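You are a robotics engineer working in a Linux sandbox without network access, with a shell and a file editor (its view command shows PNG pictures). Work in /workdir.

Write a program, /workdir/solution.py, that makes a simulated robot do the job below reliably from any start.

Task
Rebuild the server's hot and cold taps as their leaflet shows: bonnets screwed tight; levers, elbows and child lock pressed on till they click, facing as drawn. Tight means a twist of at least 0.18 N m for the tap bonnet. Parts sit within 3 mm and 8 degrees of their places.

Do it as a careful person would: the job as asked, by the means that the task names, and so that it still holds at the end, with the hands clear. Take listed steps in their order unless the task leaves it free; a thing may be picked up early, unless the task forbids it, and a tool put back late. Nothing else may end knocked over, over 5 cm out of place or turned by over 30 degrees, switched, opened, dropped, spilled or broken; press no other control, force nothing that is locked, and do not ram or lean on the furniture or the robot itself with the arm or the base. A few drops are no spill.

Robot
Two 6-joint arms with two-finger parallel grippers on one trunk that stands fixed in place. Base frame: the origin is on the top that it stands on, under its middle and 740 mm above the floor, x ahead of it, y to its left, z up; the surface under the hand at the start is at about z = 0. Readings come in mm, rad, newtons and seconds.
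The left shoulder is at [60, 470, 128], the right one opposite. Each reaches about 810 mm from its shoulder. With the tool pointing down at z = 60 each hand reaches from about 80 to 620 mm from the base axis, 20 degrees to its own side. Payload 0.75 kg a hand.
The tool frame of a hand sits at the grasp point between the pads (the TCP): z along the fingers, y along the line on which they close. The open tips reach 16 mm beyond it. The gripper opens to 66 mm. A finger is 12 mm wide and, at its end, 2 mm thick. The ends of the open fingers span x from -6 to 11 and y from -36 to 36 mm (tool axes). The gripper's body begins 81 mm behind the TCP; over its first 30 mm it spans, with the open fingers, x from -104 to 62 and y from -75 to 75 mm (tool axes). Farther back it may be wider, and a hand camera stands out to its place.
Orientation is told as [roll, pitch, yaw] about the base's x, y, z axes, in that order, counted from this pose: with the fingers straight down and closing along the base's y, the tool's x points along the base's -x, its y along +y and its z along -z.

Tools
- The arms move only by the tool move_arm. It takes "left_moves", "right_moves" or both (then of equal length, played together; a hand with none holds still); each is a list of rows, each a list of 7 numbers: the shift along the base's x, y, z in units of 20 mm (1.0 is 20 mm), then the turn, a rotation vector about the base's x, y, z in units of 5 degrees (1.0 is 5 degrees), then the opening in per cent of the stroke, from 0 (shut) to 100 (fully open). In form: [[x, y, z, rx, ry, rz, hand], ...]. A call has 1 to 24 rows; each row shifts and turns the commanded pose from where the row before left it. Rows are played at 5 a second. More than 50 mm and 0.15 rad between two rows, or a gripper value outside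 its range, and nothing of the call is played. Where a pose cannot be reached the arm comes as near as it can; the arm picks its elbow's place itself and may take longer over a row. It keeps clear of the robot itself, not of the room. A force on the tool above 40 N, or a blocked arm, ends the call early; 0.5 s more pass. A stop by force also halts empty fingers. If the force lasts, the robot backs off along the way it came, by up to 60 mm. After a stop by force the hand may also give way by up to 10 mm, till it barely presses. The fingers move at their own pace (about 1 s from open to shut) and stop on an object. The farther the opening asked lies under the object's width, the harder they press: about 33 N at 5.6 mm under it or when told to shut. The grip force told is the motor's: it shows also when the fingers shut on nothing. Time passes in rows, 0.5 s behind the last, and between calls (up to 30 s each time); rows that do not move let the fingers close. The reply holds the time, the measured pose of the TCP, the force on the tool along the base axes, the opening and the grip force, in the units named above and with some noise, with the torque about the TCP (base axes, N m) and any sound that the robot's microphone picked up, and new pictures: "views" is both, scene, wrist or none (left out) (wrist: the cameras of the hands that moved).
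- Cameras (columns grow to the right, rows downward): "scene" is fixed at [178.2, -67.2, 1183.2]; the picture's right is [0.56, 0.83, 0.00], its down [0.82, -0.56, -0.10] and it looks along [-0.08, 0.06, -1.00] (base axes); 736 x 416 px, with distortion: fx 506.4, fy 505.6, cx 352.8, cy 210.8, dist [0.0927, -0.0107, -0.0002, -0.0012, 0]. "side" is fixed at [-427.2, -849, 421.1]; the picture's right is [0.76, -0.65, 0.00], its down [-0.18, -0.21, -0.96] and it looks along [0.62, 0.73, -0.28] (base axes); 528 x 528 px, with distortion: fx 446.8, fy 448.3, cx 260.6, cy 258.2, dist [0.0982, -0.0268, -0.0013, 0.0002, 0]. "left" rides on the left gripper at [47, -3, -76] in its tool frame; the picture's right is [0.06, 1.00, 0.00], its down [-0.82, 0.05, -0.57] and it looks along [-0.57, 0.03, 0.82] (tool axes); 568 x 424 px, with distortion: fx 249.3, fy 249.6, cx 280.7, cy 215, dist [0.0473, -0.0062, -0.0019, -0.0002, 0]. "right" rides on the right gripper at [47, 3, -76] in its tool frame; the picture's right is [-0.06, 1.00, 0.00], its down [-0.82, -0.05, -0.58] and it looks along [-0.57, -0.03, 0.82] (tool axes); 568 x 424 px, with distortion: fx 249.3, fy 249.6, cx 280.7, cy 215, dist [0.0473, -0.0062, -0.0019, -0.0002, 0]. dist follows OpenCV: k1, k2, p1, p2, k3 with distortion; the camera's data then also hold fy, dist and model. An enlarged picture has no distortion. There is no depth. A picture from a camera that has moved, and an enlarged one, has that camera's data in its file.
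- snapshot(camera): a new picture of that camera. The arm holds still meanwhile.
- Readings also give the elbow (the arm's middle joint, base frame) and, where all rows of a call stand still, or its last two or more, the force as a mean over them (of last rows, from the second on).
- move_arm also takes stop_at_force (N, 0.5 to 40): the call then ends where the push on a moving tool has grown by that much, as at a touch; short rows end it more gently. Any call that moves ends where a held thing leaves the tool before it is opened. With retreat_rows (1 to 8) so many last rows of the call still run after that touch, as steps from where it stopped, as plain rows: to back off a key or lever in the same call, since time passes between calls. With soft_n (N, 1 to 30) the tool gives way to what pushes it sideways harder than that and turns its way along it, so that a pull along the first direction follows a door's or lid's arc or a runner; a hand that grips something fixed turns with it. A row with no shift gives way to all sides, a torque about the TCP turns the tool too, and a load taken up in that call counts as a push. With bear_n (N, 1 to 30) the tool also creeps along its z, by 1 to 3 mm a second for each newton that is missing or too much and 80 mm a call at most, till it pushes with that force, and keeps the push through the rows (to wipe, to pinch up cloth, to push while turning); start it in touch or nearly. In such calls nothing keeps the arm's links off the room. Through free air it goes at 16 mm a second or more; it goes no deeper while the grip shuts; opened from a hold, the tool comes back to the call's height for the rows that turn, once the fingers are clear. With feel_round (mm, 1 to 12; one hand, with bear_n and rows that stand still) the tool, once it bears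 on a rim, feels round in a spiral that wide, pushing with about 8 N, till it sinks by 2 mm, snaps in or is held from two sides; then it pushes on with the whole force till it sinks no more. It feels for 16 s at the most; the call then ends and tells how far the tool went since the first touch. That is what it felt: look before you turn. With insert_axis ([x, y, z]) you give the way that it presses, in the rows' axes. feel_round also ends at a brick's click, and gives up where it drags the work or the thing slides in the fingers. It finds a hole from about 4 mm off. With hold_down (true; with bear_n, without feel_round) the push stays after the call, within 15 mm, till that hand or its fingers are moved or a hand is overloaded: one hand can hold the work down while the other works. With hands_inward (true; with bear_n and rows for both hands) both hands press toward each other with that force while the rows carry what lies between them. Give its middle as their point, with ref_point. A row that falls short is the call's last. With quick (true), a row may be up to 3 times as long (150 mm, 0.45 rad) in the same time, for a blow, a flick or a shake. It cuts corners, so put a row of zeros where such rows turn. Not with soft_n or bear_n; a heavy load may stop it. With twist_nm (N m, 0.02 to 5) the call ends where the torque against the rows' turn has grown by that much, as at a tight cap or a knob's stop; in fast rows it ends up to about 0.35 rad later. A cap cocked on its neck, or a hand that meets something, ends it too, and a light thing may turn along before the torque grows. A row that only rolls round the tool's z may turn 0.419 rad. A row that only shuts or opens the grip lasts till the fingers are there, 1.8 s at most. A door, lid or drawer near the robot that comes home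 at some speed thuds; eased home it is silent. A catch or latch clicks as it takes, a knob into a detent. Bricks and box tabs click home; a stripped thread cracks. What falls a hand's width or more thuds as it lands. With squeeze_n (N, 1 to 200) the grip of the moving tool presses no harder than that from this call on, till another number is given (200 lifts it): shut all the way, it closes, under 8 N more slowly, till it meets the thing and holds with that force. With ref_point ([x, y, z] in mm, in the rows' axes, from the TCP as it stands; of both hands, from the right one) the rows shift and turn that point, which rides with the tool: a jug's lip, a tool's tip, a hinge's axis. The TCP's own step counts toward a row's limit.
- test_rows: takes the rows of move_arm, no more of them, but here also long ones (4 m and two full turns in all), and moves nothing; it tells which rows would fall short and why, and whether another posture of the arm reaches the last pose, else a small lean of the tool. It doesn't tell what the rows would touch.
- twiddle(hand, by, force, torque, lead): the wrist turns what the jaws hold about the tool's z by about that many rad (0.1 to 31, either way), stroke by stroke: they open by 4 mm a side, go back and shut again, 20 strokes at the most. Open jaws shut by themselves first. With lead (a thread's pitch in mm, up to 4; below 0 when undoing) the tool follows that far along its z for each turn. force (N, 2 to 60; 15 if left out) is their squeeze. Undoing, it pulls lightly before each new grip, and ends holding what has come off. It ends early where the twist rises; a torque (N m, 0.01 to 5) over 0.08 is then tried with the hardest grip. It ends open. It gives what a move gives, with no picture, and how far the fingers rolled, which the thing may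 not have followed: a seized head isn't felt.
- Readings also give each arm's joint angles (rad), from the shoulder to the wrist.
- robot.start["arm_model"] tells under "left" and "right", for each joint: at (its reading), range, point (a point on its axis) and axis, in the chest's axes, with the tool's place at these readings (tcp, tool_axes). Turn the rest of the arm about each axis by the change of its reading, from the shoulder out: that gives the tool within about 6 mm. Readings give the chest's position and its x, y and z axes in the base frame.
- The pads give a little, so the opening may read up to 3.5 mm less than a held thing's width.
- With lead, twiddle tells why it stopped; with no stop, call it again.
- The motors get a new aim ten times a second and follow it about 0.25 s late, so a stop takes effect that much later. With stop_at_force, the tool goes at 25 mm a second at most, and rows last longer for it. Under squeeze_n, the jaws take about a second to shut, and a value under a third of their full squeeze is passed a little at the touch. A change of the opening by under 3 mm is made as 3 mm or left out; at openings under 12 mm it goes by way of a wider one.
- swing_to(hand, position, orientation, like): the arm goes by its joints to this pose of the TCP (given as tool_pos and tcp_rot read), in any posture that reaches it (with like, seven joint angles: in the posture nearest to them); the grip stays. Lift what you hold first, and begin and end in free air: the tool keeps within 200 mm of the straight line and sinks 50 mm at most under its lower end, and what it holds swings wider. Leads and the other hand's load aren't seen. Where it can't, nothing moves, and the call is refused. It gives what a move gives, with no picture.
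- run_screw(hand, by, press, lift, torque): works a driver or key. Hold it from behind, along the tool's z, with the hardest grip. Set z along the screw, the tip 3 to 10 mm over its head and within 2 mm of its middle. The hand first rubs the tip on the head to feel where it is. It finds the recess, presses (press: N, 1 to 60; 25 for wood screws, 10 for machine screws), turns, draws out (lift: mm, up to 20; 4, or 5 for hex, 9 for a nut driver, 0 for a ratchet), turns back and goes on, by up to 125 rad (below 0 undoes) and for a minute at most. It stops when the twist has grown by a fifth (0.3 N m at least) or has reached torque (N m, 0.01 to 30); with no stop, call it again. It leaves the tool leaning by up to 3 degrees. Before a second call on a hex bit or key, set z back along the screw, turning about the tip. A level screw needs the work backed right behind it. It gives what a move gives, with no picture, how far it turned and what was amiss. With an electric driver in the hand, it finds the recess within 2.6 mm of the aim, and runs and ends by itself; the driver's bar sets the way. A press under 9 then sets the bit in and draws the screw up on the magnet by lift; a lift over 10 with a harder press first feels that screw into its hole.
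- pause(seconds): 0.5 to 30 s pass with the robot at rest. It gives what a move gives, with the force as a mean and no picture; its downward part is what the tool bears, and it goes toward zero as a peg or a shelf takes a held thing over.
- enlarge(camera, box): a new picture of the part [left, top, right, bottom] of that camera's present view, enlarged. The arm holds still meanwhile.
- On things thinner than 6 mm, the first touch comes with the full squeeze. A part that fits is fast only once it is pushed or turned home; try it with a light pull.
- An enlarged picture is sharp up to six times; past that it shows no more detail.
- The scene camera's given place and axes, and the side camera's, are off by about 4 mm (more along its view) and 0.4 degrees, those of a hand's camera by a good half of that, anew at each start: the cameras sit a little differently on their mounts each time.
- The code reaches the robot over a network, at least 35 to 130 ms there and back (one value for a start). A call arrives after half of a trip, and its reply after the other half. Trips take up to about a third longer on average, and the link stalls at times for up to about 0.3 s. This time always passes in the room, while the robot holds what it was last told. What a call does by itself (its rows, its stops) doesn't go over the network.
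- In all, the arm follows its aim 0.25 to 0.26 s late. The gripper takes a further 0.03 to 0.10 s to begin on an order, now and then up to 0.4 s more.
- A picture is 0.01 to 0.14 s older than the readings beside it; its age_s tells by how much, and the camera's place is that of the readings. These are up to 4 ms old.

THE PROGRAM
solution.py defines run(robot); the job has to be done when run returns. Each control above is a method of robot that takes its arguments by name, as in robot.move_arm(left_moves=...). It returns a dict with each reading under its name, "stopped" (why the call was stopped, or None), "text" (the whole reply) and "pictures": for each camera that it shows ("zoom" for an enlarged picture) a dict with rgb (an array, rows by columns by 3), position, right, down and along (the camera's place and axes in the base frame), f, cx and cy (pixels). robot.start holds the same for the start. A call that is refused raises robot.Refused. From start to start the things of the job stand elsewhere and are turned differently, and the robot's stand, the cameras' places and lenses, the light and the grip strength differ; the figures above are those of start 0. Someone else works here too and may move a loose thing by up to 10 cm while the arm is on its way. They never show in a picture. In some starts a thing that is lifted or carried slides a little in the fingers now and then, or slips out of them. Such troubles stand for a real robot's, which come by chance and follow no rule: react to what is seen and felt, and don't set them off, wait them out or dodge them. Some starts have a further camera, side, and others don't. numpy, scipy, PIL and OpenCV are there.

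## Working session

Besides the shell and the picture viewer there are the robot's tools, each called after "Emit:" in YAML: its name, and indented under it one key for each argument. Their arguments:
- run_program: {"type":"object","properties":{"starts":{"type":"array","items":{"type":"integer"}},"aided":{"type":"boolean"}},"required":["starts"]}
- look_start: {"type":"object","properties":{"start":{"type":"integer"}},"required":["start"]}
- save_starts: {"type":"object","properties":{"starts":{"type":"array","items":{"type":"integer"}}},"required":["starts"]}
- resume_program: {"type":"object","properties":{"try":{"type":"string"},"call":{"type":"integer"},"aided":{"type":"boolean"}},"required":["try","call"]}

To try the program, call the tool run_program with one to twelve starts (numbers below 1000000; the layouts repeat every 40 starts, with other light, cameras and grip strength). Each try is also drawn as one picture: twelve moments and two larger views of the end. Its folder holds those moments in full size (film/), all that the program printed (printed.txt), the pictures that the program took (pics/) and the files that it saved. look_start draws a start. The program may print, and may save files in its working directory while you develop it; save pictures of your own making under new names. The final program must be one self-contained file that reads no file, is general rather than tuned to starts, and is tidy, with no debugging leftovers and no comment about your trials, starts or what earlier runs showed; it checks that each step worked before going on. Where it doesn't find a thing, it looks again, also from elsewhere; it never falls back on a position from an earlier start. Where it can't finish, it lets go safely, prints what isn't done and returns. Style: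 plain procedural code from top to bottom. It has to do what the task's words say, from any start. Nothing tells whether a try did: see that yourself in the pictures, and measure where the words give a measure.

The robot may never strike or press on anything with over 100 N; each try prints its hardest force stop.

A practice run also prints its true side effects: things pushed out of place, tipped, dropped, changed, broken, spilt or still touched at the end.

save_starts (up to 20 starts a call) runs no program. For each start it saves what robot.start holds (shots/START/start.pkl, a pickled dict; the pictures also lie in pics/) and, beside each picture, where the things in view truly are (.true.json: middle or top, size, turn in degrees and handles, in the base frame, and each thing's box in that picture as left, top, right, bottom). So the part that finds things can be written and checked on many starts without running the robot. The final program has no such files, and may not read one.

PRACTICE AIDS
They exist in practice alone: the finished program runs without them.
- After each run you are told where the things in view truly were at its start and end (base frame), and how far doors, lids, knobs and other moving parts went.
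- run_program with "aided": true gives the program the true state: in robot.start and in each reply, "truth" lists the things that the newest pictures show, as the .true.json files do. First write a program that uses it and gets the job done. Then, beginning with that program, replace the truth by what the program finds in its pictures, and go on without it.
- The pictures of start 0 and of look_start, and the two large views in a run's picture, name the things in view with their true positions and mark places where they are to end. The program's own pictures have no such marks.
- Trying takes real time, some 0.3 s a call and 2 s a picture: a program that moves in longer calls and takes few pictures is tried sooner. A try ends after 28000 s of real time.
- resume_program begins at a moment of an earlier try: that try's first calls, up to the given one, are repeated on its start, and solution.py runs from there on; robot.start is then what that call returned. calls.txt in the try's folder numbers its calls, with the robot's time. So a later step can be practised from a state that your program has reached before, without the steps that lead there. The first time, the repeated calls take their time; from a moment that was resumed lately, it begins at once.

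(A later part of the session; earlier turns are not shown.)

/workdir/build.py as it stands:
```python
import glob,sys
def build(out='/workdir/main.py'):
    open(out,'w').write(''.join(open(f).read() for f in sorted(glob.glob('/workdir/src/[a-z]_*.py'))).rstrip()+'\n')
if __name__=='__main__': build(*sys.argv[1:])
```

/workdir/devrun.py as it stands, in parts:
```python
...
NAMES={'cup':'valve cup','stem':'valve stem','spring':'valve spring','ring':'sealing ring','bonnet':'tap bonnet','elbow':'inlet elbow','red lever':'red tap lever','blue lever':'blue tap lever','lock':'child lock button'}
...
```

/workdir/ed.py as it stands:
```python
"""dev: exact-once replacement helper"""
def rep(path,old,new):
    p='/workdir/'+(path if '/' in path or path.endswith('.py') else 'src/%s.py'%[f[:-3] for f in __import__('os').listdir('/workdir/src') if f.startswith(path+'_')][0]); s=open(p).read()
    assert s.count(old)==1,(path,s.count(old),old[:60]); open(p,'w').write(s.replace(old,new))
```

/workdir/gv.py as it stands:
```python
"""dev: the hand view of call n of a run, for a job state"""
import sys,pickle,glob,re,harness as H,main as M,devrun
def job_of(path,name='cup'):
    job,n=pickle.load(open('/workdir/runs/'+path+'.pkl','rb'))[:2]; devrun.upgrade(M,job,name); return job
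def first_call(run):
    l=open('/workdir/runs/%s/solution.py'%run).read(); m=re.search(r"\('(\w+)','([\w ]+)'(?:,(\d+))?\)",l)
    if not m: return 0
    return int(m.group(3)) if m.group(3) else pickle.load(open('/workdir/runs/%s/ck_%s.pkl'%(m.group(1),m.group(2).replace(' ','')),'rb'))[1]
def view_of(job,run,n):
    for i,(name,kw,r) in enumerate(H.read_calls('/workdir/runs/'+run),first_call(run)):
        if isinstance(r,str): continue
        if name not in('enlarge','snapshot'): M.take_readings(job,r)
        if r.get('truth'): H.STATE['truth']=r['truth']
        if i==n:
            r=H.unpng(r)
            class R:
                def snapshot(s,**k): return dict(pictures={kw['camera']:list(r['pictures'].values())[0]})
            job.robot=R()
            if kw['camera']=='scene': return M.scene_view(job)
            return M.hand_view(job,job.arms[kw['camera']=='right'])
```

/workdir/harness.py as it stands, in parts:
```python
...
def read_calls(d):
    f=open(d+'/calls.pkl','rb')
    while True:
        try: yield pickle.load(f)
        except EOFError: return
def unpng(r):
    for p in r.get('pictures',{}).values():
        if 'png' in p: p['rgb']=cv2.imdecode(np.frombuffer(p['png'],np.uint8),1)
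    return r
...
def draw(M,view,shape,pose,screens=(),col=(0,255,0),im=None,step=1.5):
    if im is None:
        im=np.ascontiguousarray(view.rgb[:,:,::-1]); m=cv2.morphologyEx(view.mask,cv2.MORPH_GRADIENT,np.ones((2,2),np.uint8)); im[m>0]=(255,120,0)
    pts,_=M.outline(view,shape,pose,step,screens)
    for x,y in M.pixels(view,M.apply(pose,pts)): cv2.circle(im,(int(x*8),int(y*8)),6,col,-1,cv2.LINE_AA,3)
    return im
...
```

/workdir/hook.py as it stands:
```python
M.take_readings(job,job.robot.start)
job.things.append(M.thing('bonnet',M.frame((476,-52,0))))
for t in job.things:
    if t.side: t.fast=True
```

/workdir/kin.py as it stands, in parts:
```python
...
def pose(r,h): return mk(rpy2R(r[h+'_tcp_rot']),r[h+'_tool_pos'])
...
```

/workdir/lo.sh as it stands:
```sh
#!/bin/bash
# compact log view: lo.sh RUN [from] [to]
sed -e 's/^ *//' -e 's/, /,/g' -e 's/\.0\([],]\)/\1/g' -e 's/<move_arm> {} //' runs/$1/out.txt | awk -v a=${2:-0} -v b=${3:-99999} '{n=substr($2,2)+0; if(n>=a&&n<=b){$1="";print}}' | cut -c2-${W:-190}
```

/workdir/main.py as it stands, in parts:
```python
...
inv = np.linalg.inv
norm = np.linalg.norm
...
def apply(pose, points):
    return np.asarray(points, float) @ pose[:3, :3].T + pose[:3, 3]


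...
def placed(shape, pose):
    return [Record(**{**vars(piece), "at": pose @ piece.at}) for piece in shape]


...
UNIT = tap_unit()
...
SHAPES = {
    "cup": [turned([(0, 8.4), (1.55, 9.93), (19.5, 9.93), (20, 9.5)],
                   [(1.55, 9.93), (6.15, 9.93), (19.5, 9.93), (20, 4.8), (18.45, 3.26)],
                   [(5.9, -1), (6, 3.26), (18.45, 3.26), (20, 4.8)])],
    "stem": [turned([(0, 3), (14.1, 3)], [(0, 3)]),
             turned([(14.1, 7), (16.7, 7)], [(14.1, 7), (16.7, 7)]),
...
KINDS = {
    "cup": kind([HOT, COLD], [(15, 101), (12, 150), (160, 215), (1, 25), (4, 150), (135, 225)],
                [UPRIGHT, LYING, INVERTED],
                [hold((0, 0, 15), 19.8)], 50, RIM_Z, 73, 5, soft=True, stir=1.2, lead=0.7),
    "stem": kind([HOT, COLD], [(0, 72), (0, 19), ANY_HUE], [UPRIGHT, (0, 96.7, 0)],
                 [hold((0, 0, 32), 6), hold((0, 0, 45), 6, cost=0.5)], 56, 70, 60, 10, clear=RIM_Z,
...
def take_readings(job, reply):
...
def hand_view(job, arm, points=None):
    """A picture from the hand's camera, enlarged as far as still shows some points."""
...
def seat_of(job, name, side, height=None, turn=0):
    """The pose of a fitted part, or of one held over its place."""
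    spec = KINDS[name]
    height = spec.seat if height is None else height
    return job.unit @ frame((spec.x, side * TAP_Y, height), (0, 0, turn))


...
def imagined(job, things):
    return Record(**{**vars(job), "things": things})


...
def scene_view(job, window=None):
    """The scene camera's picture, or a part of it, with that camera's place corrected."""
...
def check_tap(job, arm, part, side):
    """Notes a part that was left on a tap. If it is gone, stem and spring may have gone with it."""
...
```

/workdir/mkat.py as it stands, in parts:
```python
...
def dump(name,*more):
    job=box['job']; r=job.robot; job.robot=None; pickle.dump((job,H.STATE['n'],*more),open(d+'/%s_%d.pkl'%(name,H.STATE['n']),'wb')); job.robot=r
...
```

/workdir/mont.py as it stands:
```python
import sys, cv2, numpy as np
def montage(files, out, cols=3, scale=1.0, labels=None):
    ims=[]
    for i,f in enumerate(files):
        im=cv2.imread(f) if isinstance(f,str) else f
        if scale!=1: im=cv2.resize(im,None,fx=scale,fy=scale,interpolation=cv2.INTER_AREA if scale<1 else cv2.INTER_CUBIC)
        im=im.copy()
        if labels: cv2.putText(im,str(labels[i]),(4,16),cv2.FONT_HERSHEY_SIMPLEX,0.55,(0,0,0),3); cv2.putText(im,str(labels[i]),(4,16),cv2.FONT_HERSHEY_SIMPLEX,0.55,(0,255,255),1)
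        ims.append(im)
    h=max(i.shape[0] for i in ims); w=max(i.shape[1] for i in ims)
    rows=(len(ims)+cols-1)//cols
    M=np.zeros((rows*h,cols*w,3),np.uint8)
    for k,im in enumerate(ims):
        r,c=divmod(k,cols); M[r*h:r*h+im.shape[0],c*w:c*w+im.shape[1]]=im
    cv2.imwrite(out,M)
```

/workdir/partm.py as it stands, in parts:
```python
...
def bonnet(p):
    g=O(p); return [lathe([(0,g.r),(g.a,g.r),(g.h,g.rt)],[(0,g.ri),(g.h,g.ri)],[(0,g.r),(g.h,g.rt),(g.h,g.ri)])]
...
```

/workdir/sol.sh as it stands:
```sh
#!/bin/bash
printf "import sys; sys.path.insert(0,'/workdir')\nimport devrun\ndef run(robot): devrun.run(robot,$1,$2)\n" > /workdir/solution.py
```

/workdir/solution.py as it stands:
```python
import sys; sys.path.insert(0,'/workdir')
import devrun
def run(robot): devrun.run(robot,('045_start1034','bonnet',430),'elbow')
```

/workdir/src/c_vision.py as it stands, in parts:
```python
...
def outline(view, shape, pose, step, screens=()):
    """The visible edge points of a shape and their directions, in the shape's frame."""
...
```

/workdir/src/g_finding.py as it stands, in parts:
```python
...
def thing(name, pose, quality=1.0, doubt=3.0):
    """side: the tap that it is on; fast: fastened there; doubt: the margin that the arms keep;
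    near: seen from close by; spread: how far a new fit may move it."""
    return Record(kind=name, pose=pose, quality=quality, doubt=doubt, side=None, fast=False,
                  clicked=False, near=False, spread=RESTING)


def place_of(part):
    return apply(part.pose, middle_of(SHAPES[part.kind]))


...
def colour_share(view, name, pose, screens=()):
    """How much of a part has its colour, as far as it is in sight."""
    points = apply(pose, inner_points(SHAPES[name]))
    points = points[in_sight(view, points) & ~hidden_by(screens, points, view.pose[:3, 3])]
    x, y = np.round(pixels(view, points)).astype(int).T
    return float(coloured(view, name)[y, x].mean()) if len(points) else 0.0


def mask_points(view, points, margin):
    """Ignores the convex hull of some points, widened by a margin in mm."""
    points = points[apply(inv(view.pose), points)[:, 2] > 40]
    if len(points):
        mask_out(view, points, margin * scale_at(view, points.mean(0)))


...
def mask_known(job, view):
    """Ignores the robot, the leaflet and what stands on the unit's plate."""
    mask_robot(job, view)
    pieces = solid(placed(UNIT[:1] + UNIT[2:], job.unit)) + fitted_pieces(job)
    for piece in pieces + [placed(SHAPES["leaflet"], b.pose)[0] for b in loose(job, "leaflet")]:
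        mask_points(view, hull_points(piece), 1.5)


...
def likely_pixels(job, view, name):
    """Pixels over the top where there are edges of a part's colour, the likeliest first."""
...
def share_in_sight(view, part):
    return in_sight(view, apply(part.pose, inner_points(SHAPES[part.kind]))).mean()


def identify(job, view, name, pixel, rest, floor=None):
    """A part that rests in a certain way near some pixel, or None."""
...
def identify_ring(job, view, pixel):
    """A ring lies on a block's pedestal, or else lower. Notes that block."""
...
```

```bash
cd /workdir && cat > t81.py <<'EOF'
from gv import *
import numpy as np, cv2
from mont import montage
run='045_start1034'; ims=[]; labs=[]
ns=[i for i,(name,kw,r) in enumerate(H.read_calls('runs/'+run)) if name in('enlarge','snapshot') and (451<i<=460 or 489<i<=504)]
print(ns)
for n in ns:
    job=job_of(run+'/at_451','bonnet'); job.dropped.add('bonnet'); job.found_empty=[]
    job.things=[t for t in job.things if not(t.kind=='bonnet' and t.side is None)]
    v=view_of(job,run,n); M.mask_known(job,v)
    for p in M.likely_pixels(job,v,'bonnet'):
        for rest in M.KINDS['bonnet'].rests:
            part=M.identify(job,v,'bonnet',p,rest)
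            if part:
                pts,_=M.outline(v,M.SHAPES['bonnet'],part.pose,0.8); v2=M.Record(**{**vars(v),'mask':0*v.mask}); pts2,_=M.outline(v2,M.SHAPES['bonnet'],part.pose,0.8)
                print(n,rest,M.place_of(part).round(),'q%.2f'%part.quality,'share %.2f'%M.share_in_sight(v,part),'outline %d/%d'%(len(pts),len(pts2)),'col %.2f'%M.colour_share(v,'bonnet',part.pose))
                ims.append(H.draw(M,v,M.SHAPES['bonnet'],part.pose)); labs.append(n)
if ims: montage(ims[:9],'tmp/a.png',3,0.7,labs[:9])
EOF
./py t81.py
```

```text
[453, 457, 460, 491, 493, 497, 500, 504]
460 (0, 90, 0) [ 356. -167.   23.] q0.52 share 0.88 outline 305/305 col 0.95
491 (0, 90, 0) [271. -59.  19.] q0.51 share 1.00 outline 303/303 col 0.53
491 (0, 90, 0) [272.  16.  23.] q0.64 share 0.76 outline 226/249 col 0.30
493 (0, 90, 0) [270. -95.  19.] q0.53 share 1.00 outline 290/302 col 0.87
504 (0, 90, 0) [271.  37.  23.] q0.60 share 0.88 outline 303/303 col 1.00
504 (0, 90, 0) [270. -23.  23.] q0.60 share 0.71 outline 210/210 col 1.00
```

View /workdir/tmp/a.png

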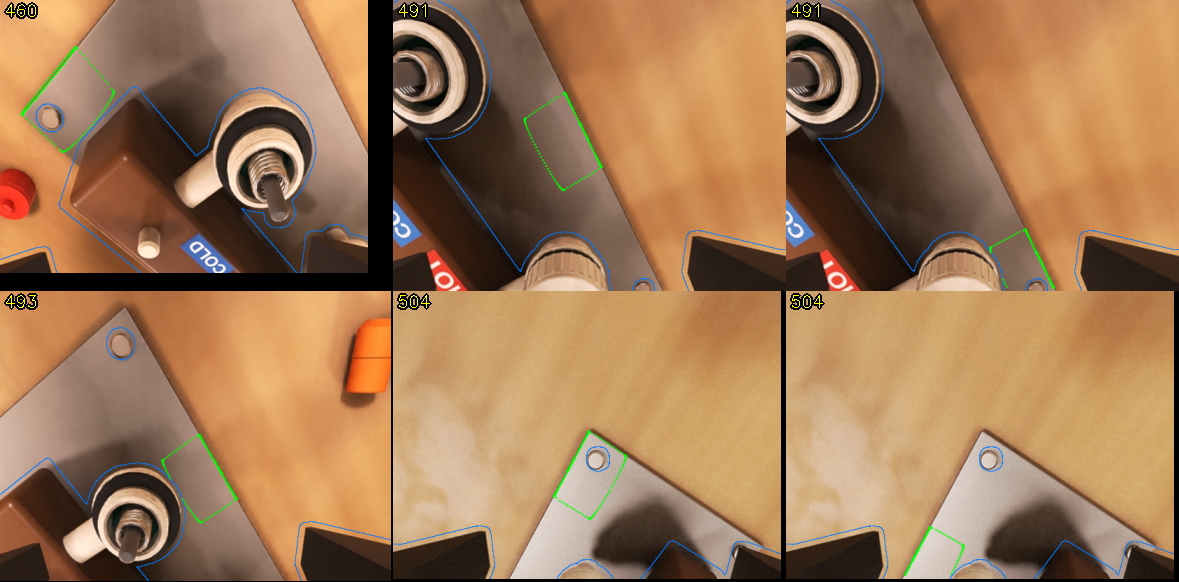

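```bash
cd /workdir && cat > t82.py <<'EOF'
"""audit of false finds when everything counts as dropped"""
import sys
from gv import *
import numpy as np, cv2, os
from mont import montage
from devrun import NAMES
def views(run,base,lo,hi):
    job=job_of(base,'bonnet'); 
    for i,(name,kw,r) in enumerate(H.read_calls('/workdir/runs/'+run),first_call(run)):
        if isinstance(r,str): continue
        if name not in('enlarge','snapshot'): M.take_readings(job,r); continue
        if not lo<=i<=hi: continue
        r=H.unpng(r)
        class R:
            def snapshot(s,**k): return dict(pictures={kw['camera']:list(r['pictures'].values())[0]})
        job.robot=R()
        v=M.scene_view(job) if kw['camera']=='scene' else M.hand_view(job,job.arms[kw['camera']=='right'])
        yield i,job,v,r.get('truth') or []
SETS=[('045_start1034','045_start1034/at_451',434,520),('050_start1029','045_start1029/at_410',475,572),('045_start1036','045_start1036/at_490',491,517)]
if __name__=='__main__':
  run,base,lo,hi=SETS[int(sys.argv[1])]; out=[]
  for n,job,v,truth in views(run,base,lo,hi):
    M.mask_known(job,v)
    for name,spec in M.KINDS.items():
        if name=='ring': finds=[(M.identify_ring(M.imagined(job,list(job.things)),v,p),0) for p in M.likely_pixels(job,v,name)]
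        else: finds=[(M.identify(job,v,name,p,rest),k) for p in M.likely_pixels(job,v,name) for k,rest in enumerate(spec.rests)]
        for part,k in finds:
            if not part: continue
            pl=M.place_of(part); near=np.linalg.norm(pl-v.pose[:3,3])<280
            t=min(truth,key=lambda t:np.linalg.norm(np.array(t['centre'])[:2]-pl[:2])+(0 if t['centre'][2]<40 else 99),default=None)
            d=np.linalg.norm(np.array(t['centre'])[:2]-pl[:2]) if t else 999
            if d<25 and t['centre'][2]<40 and 'block' not in t['name']: continue
            print(n,name,k,pl.round().tolist(),'unit',M.apply(M.inv(job.unit),pl)[:2].round().tolist(),'q%.2f'%(part.quality+.2*near),'n' if near else '',flush=True)
            out.append((n,name,k,H.draw(M,v,M.SHAPES[name],part.pose),part.quality+.2*near))
  pickle.dump(out,open('tmp/fp%s.pkl'%sys.argv[1],'wb'))
EOF
(./py t82.py 0 > tmp/fp0.txt 2>&1 &) ; ./py t82.py 2 > tmp/fp2.txt 2>&1; ./py t82.py 1 > tmp/fp1.txt 2>&1; wc -l tmp/fp?.txt; cat tmp/fp?.txt | awk '{print $2,$3}' | sort | uniq -c; cat tmp/fp?.txt | awk '$NF=="n" && substr($(NF-1),2)>0.66 || $NF!="n" && substr($NF,2)>0.6' | cut -c1-90
```

```text
  12 tmp/fp0.txt
  10 tmp/fp1.txt
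   6 tmp/fp2.txt
  28 total
     11 bonnet 1
      2 lock 1
      7 spring 0
      6 stem 0
      2 stem 1
434 stem 0 [262.0, -157.0, 26.0] unit [-33.0, -96.0] q0.71 n
441 spring 0 [262.0, -171.0, 7.0] unit [-33.0, -110.0] q0.63 
460 bonnet 1 [356.0, -167.0, 23.0] unit [61.0, -105.0] q0.72 n
469 bonnet 1 [270.0, -135.0, 23.0] unit [-26.0, -74.0] q0.78 n
491 bonnet 1 [271.0, -59.0, 19.0] unit [-26.0, 2.0] q0.71 n
491 bonnet 1 [272.0, 16.0, 23.0] unit [-26.0, 77.0] q0.84 n
493 bonnet 1 [270.0, -95.0, 19.0] unit [-26.0, -34.0] q0.73 n
504 bonnet 1 [271.0, 37.0, 23.0] unit [-28.0, 98.0] q0.80 n
504 bonnet 1 [270.0, -23.0, 23.0] unit [-28.0, 38.0] q0.80 n
481 bonnet 1 [174.0, -90.0, 23.0] unit [-22.0, -79.0] q0.67 n
493 spring 0 [161.0, 96.0, 7.0] unit [-35.0, 107.0] q0.63 
551 spring 0 [34.0, 123.0, 7.0] unit [-162.0, 134.0] q0.71 n
495 bonnet 1 [276.0, 119.0, 23.0] unit [-25.0, 80.0] q0.84 n
506 stem 0 [265.0, 147.0, 26.0] unit [-37.0, 108.0] q0.60 
```

```bash
cd /workdir && cat > tmp/e.py <<'EOF'
from ed import rep
rep('g','''def colour_outside(view, name, pose):
    """The share of the pixels of a part's colour that lie outside its outline."""
    covered = Record(**{**vars(view), "mask": view.mask.copy()})
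''','''def with_own_mask(view):
    return Record(**{**vars(view), "mask": view.mask.copy()})


def colour_outside(view, name, pose):
    """The share of the pixels of a part's colour that lie outside its outline."""
    covered = with_own_mask(view)
''')
rep('g','''def within_reach(job, points):''','''def without_rim(job, view):
    """A view that ignores the plate's rim, which looks like the end of a lying bonnet."""
    view, plate = with_own_mask(view), placed(UNIT, job.unit)[1]
    corners = apply(plate.at, plate.half * [(1, 1, 1), (1, -1, 1), (-1, -1, 1), (-1, 1, 1)])
    for side in np.linspace(corners, np.roll(corners, 1, 0), 8, axis=1):
        mask_points(view, np.vstack([side, side * [1, 1, 0]]), 2)
    return view


def within_reach(job, points):''')
rep('g','''            finds += [identify(job, view, name, pixel, rest)
                      for pixel in likely_pixels(job, view, name) for rest in rests]''','''            seen = without_rim(job, view) if name == "bonnet" else view
            finds += [identify(job, seen, name, pixel, rest)
                      for pixel in likely_pixels(job, seen, name) for rest in rests]''')
EOF
./py tmp/e.py && python build.py; sed -i 's/^    M.mask_known(job,v)$/    M.mask_known(job,v); v=M.without_rim(job,v)/; s/for name,spec in M.KINDS.items():/for name,spec in [("bonnet",M.KINDS["bonnet"])]:/' t82.py; for i in 0 1 2; do ./py t82.py $i; done; W=200 ./lo.sh 045_start1036 490 540 | head -20
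```

```text
#490 INSPECT bonnet 1 False q1.18 col0.22 [0.5,-0.2,8.4] tilt0 turn-14 us q0.82 [0.1,-0.6,0.3] pic79 TRUE [292,-8] z[71,94] yaw-114 tilt0
#497 INSPECT bonnet 1 False q1.00 col0.09 [-0,0,0] tilt0 turn0 us q0.74 [0.3,0.7,0.8] pic80 TRUE [292,-8] z[71,94] yaw-114 tilt0
#515 SEARCHED ['bonnet'] missing [] ['bonnet[168,-28,11] q0.82']
#518 closer bonnet[168,-28,11] q0.82 -> ['bonnet[167,-27,11] q0.89n'] pic81
#518 == bonnet[167,-27,11] q0.89n side 1 left cost 0.1 0.1 sort [0,0,0] q [-1.4,0.7,1.3,0,1.2,-0.1]
#520 look True q0.69 col0.57 d [-0.3,0.3,-0.2] pic82
#522 look True q0.72 col0.23 d [0.1,-0.1,-0.2] pic83
#526 grip w36.0 f9.7 miss [0.2,0.1]
#529 held q0.66 w36.0 d [0.2,0.2,0.1] [0,-2,0] pic84
#531 held q0.67 w36.0 d [0.1,-0.1,-0.1] [0,0,0] pic85
#533 held q0.60 w36.0 d [0,0,-0.1] [0,0,0] pic86
#535 held q0.63 w36.0 d [-0,-0,0] [0,0,0] pic87
#538 lowered True us q0.79 [0.3,-0.1,0.1] from [-0.2,-0.2,0.1] to [0.4,-0.4,3.6] dF [-4,4,7] w36.0 lean 1
#538 STUCK bonnet 3.6 stir 0.6
```

```bash
cd /workdir && cat > hook.py <<'EOF'
M.take_readings(job,job.robot.start)
for t in job.things:
    if t.side: t.fast=True
P([(t.kind,t.side) for t in job.things])
M.check_tap(job,job.arms[0],M.thing('bonnet',M.seat_of(job,'bonnet',1)),1)
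EOF
./sol.sh "('045_start1036','bonnet',490)" "'elbow'"
```

```text
(no output)
```

Emit:
resume_program:
  try: "runs/045_start1036"
  call: 490
  aided: true

```text
start 1036: the program ran to its end; ended at 1414 s after 252 calls; force stops 0; side effects: none; picture: runs/052_start1036/film.png
truly, at the start (base frame, mm): valve cup middle [274.0, 206.0, 10.0], turned 77.0 degrees; valve stem middle [431.0, 317.0, 26.0], turned -19.0 degrees; valve spring middle [157.0, 365.0, 8.0], turned 152.0 degrees; sealing ring middle [353.0, 298.0, 21.0], turned -83.0 degrees; valve cup middle [448.0, 52.0, 10.0], turned 144.0 degrees; valve stem middle [418.0, -111.0, 26.0], turned 177.0 degrees; valve spring middle [189.0, -281.0, 8.0], turned 96.0 degrees; sealing ring middle [311.0, -259.0, 21.0], turned -89.0 degrees; tap bonnet middle [333.0, 384.0, 12.0], turned -69.0 degrees; red tap lever middle [442.0, -26.0, 13.0], turned 57.0 degrees; inlet elbow middle [45.0, 270.0, 8.0], turned 174.0 degrees; tap bonnet middle [219.0, 111.0, 12.0], turned 149.0 degrees; blue tap lever middle [436.0, 112.0, 10.0], turned -127.0 degrees; inlet elbow middle [60.0, -151.0, 8.0], turned 176.0 degrees; child lock button middle [313.0, -364.0, 7.0], turned 81.0 degrees; tap parts block middle [310.0, -211.0, 10.0], turned -89.0 degrees
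truly, at the end (base frame, mm): valve stem middle [306.0, 58.0, 10.0], turned -55.0 degrees; valve spring middle [301.0, 55.0, 10.0], turned -51.0 degrees; sealing ring middle [292.0, 89.0, 69.0], turned -104.0 degrees; valve cup middle [292.0, 87.0, 60.0], turned 136.0 degrees; sealing ring middle [292.0, -8.0, 69.0], turned -72.0 degrees; tap bonnet middle [292.0, -8.0, 83.0], turned -114.0 degrees; red tap lever middle [442.0, -26.0, 13.0], turned 57.0 degrees; inlet elbow middle [45.0, 270.0, 8.0], turned 174.0 degrees; tap bonnet middle [159.0, -27.0, 12.0], turned 70.0 degrees; blue tap lever middle [436.0, 112.0, 10.0], turned -127.0 degrees; inlet elbow middle [60.0, -151.0, 8.0], turned 176.0 degrees; child lock button middle [313.0, -364.0, 7.0], turned 81.0 degrees; tap parts block middle [358.0, 251.0, 10.0], turned -83.0 degrees; tap leaflet middle [596.0, 156.0, 133.0], turned -92.0 degrees; tap parts block middle [310.0, -211.0, 10.0], turned -89.0 degrees
^^^^
RuntimeError: dev: search too long
```

```bash
cd /workdir && W=190 ./lo.sh 052_start1036 | grep -v "twist\|down on\|held q0.[6-9]\|look True"
```

```text
#490 [('leaflet',None),('block',None),('cup',-1),('cup',1),('stem',-1),('stem',1),('spring',1),('block',None),('blue lever',None),('red lever',None),('elbow',None),('elbow',None),('lock',No
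#496 INSPECT bonnet 1 False q1.00 col0.26 [-0,0,0] tilt0 turn0 us q0.77 [-0,-0.6,0.9] pic1 TRUE [292,-8] z[71,94] yaw-114 tilt0
#502 INSPECT spring 1 False q0.75 col0.26 [0.2,0.8,1.4] tilt0 turn0 us q0.75 [0.4,-0.6,0.6] pic2 TRUE [301,55] z[1,19] yaw-51 tilt90
#508 INSPECT stem 1 False q0.75 col0.23 [-0.5,0,-0.5] tilt0 turn0 us q0.79 [-0.3,-0.7,0.8] pic3 TRUE [306,58] z[0,20] yaw-55 tilt94
#508 STEP stem cpu 7
#508 STRAYS stem
#517 INSPECT stem 1 False q1.00 col1.00 [-0,0,0] tilt0 turn0 us q0.73 [-0,0.6,0.8] pic4 TRUE [306,58] z[0,20] yaw-55 tilt94
#539 closer stem[265,147,26] q0.60 -> ['stem[266,-70,26] q0.56','stem[-110,-340,26] q0.51'] pic5
#700 SEARCHED ['stem'] missing ['stem'] ['stem[266,-70,26] q0.56']
#704 closer stem[266,-70,26] q0.56 -> [] pic6
#704 STRAYS stem
#710 INSPECT stem 1 False q1.00 col0.46 [-0,0,0] tilt0 turn0 us q0.77 [-0.4,-0.6,0.6] pic7 TRUE [306,58] z[0,20] yaw-55 tilt94
#732 closer stem[-20,-59,26] q0.50 -> ['stem[265,147,26] q0.50','stem[266,-70,26] q0.50','stem[18,-90,6] q0.44 up-0.1'] pic8
#742 DEV ABORT
#742 END cpu 137
```

```bash
cd /workdir && rm hook.py && ./sol.sh None None
```

```text
(no output)
```

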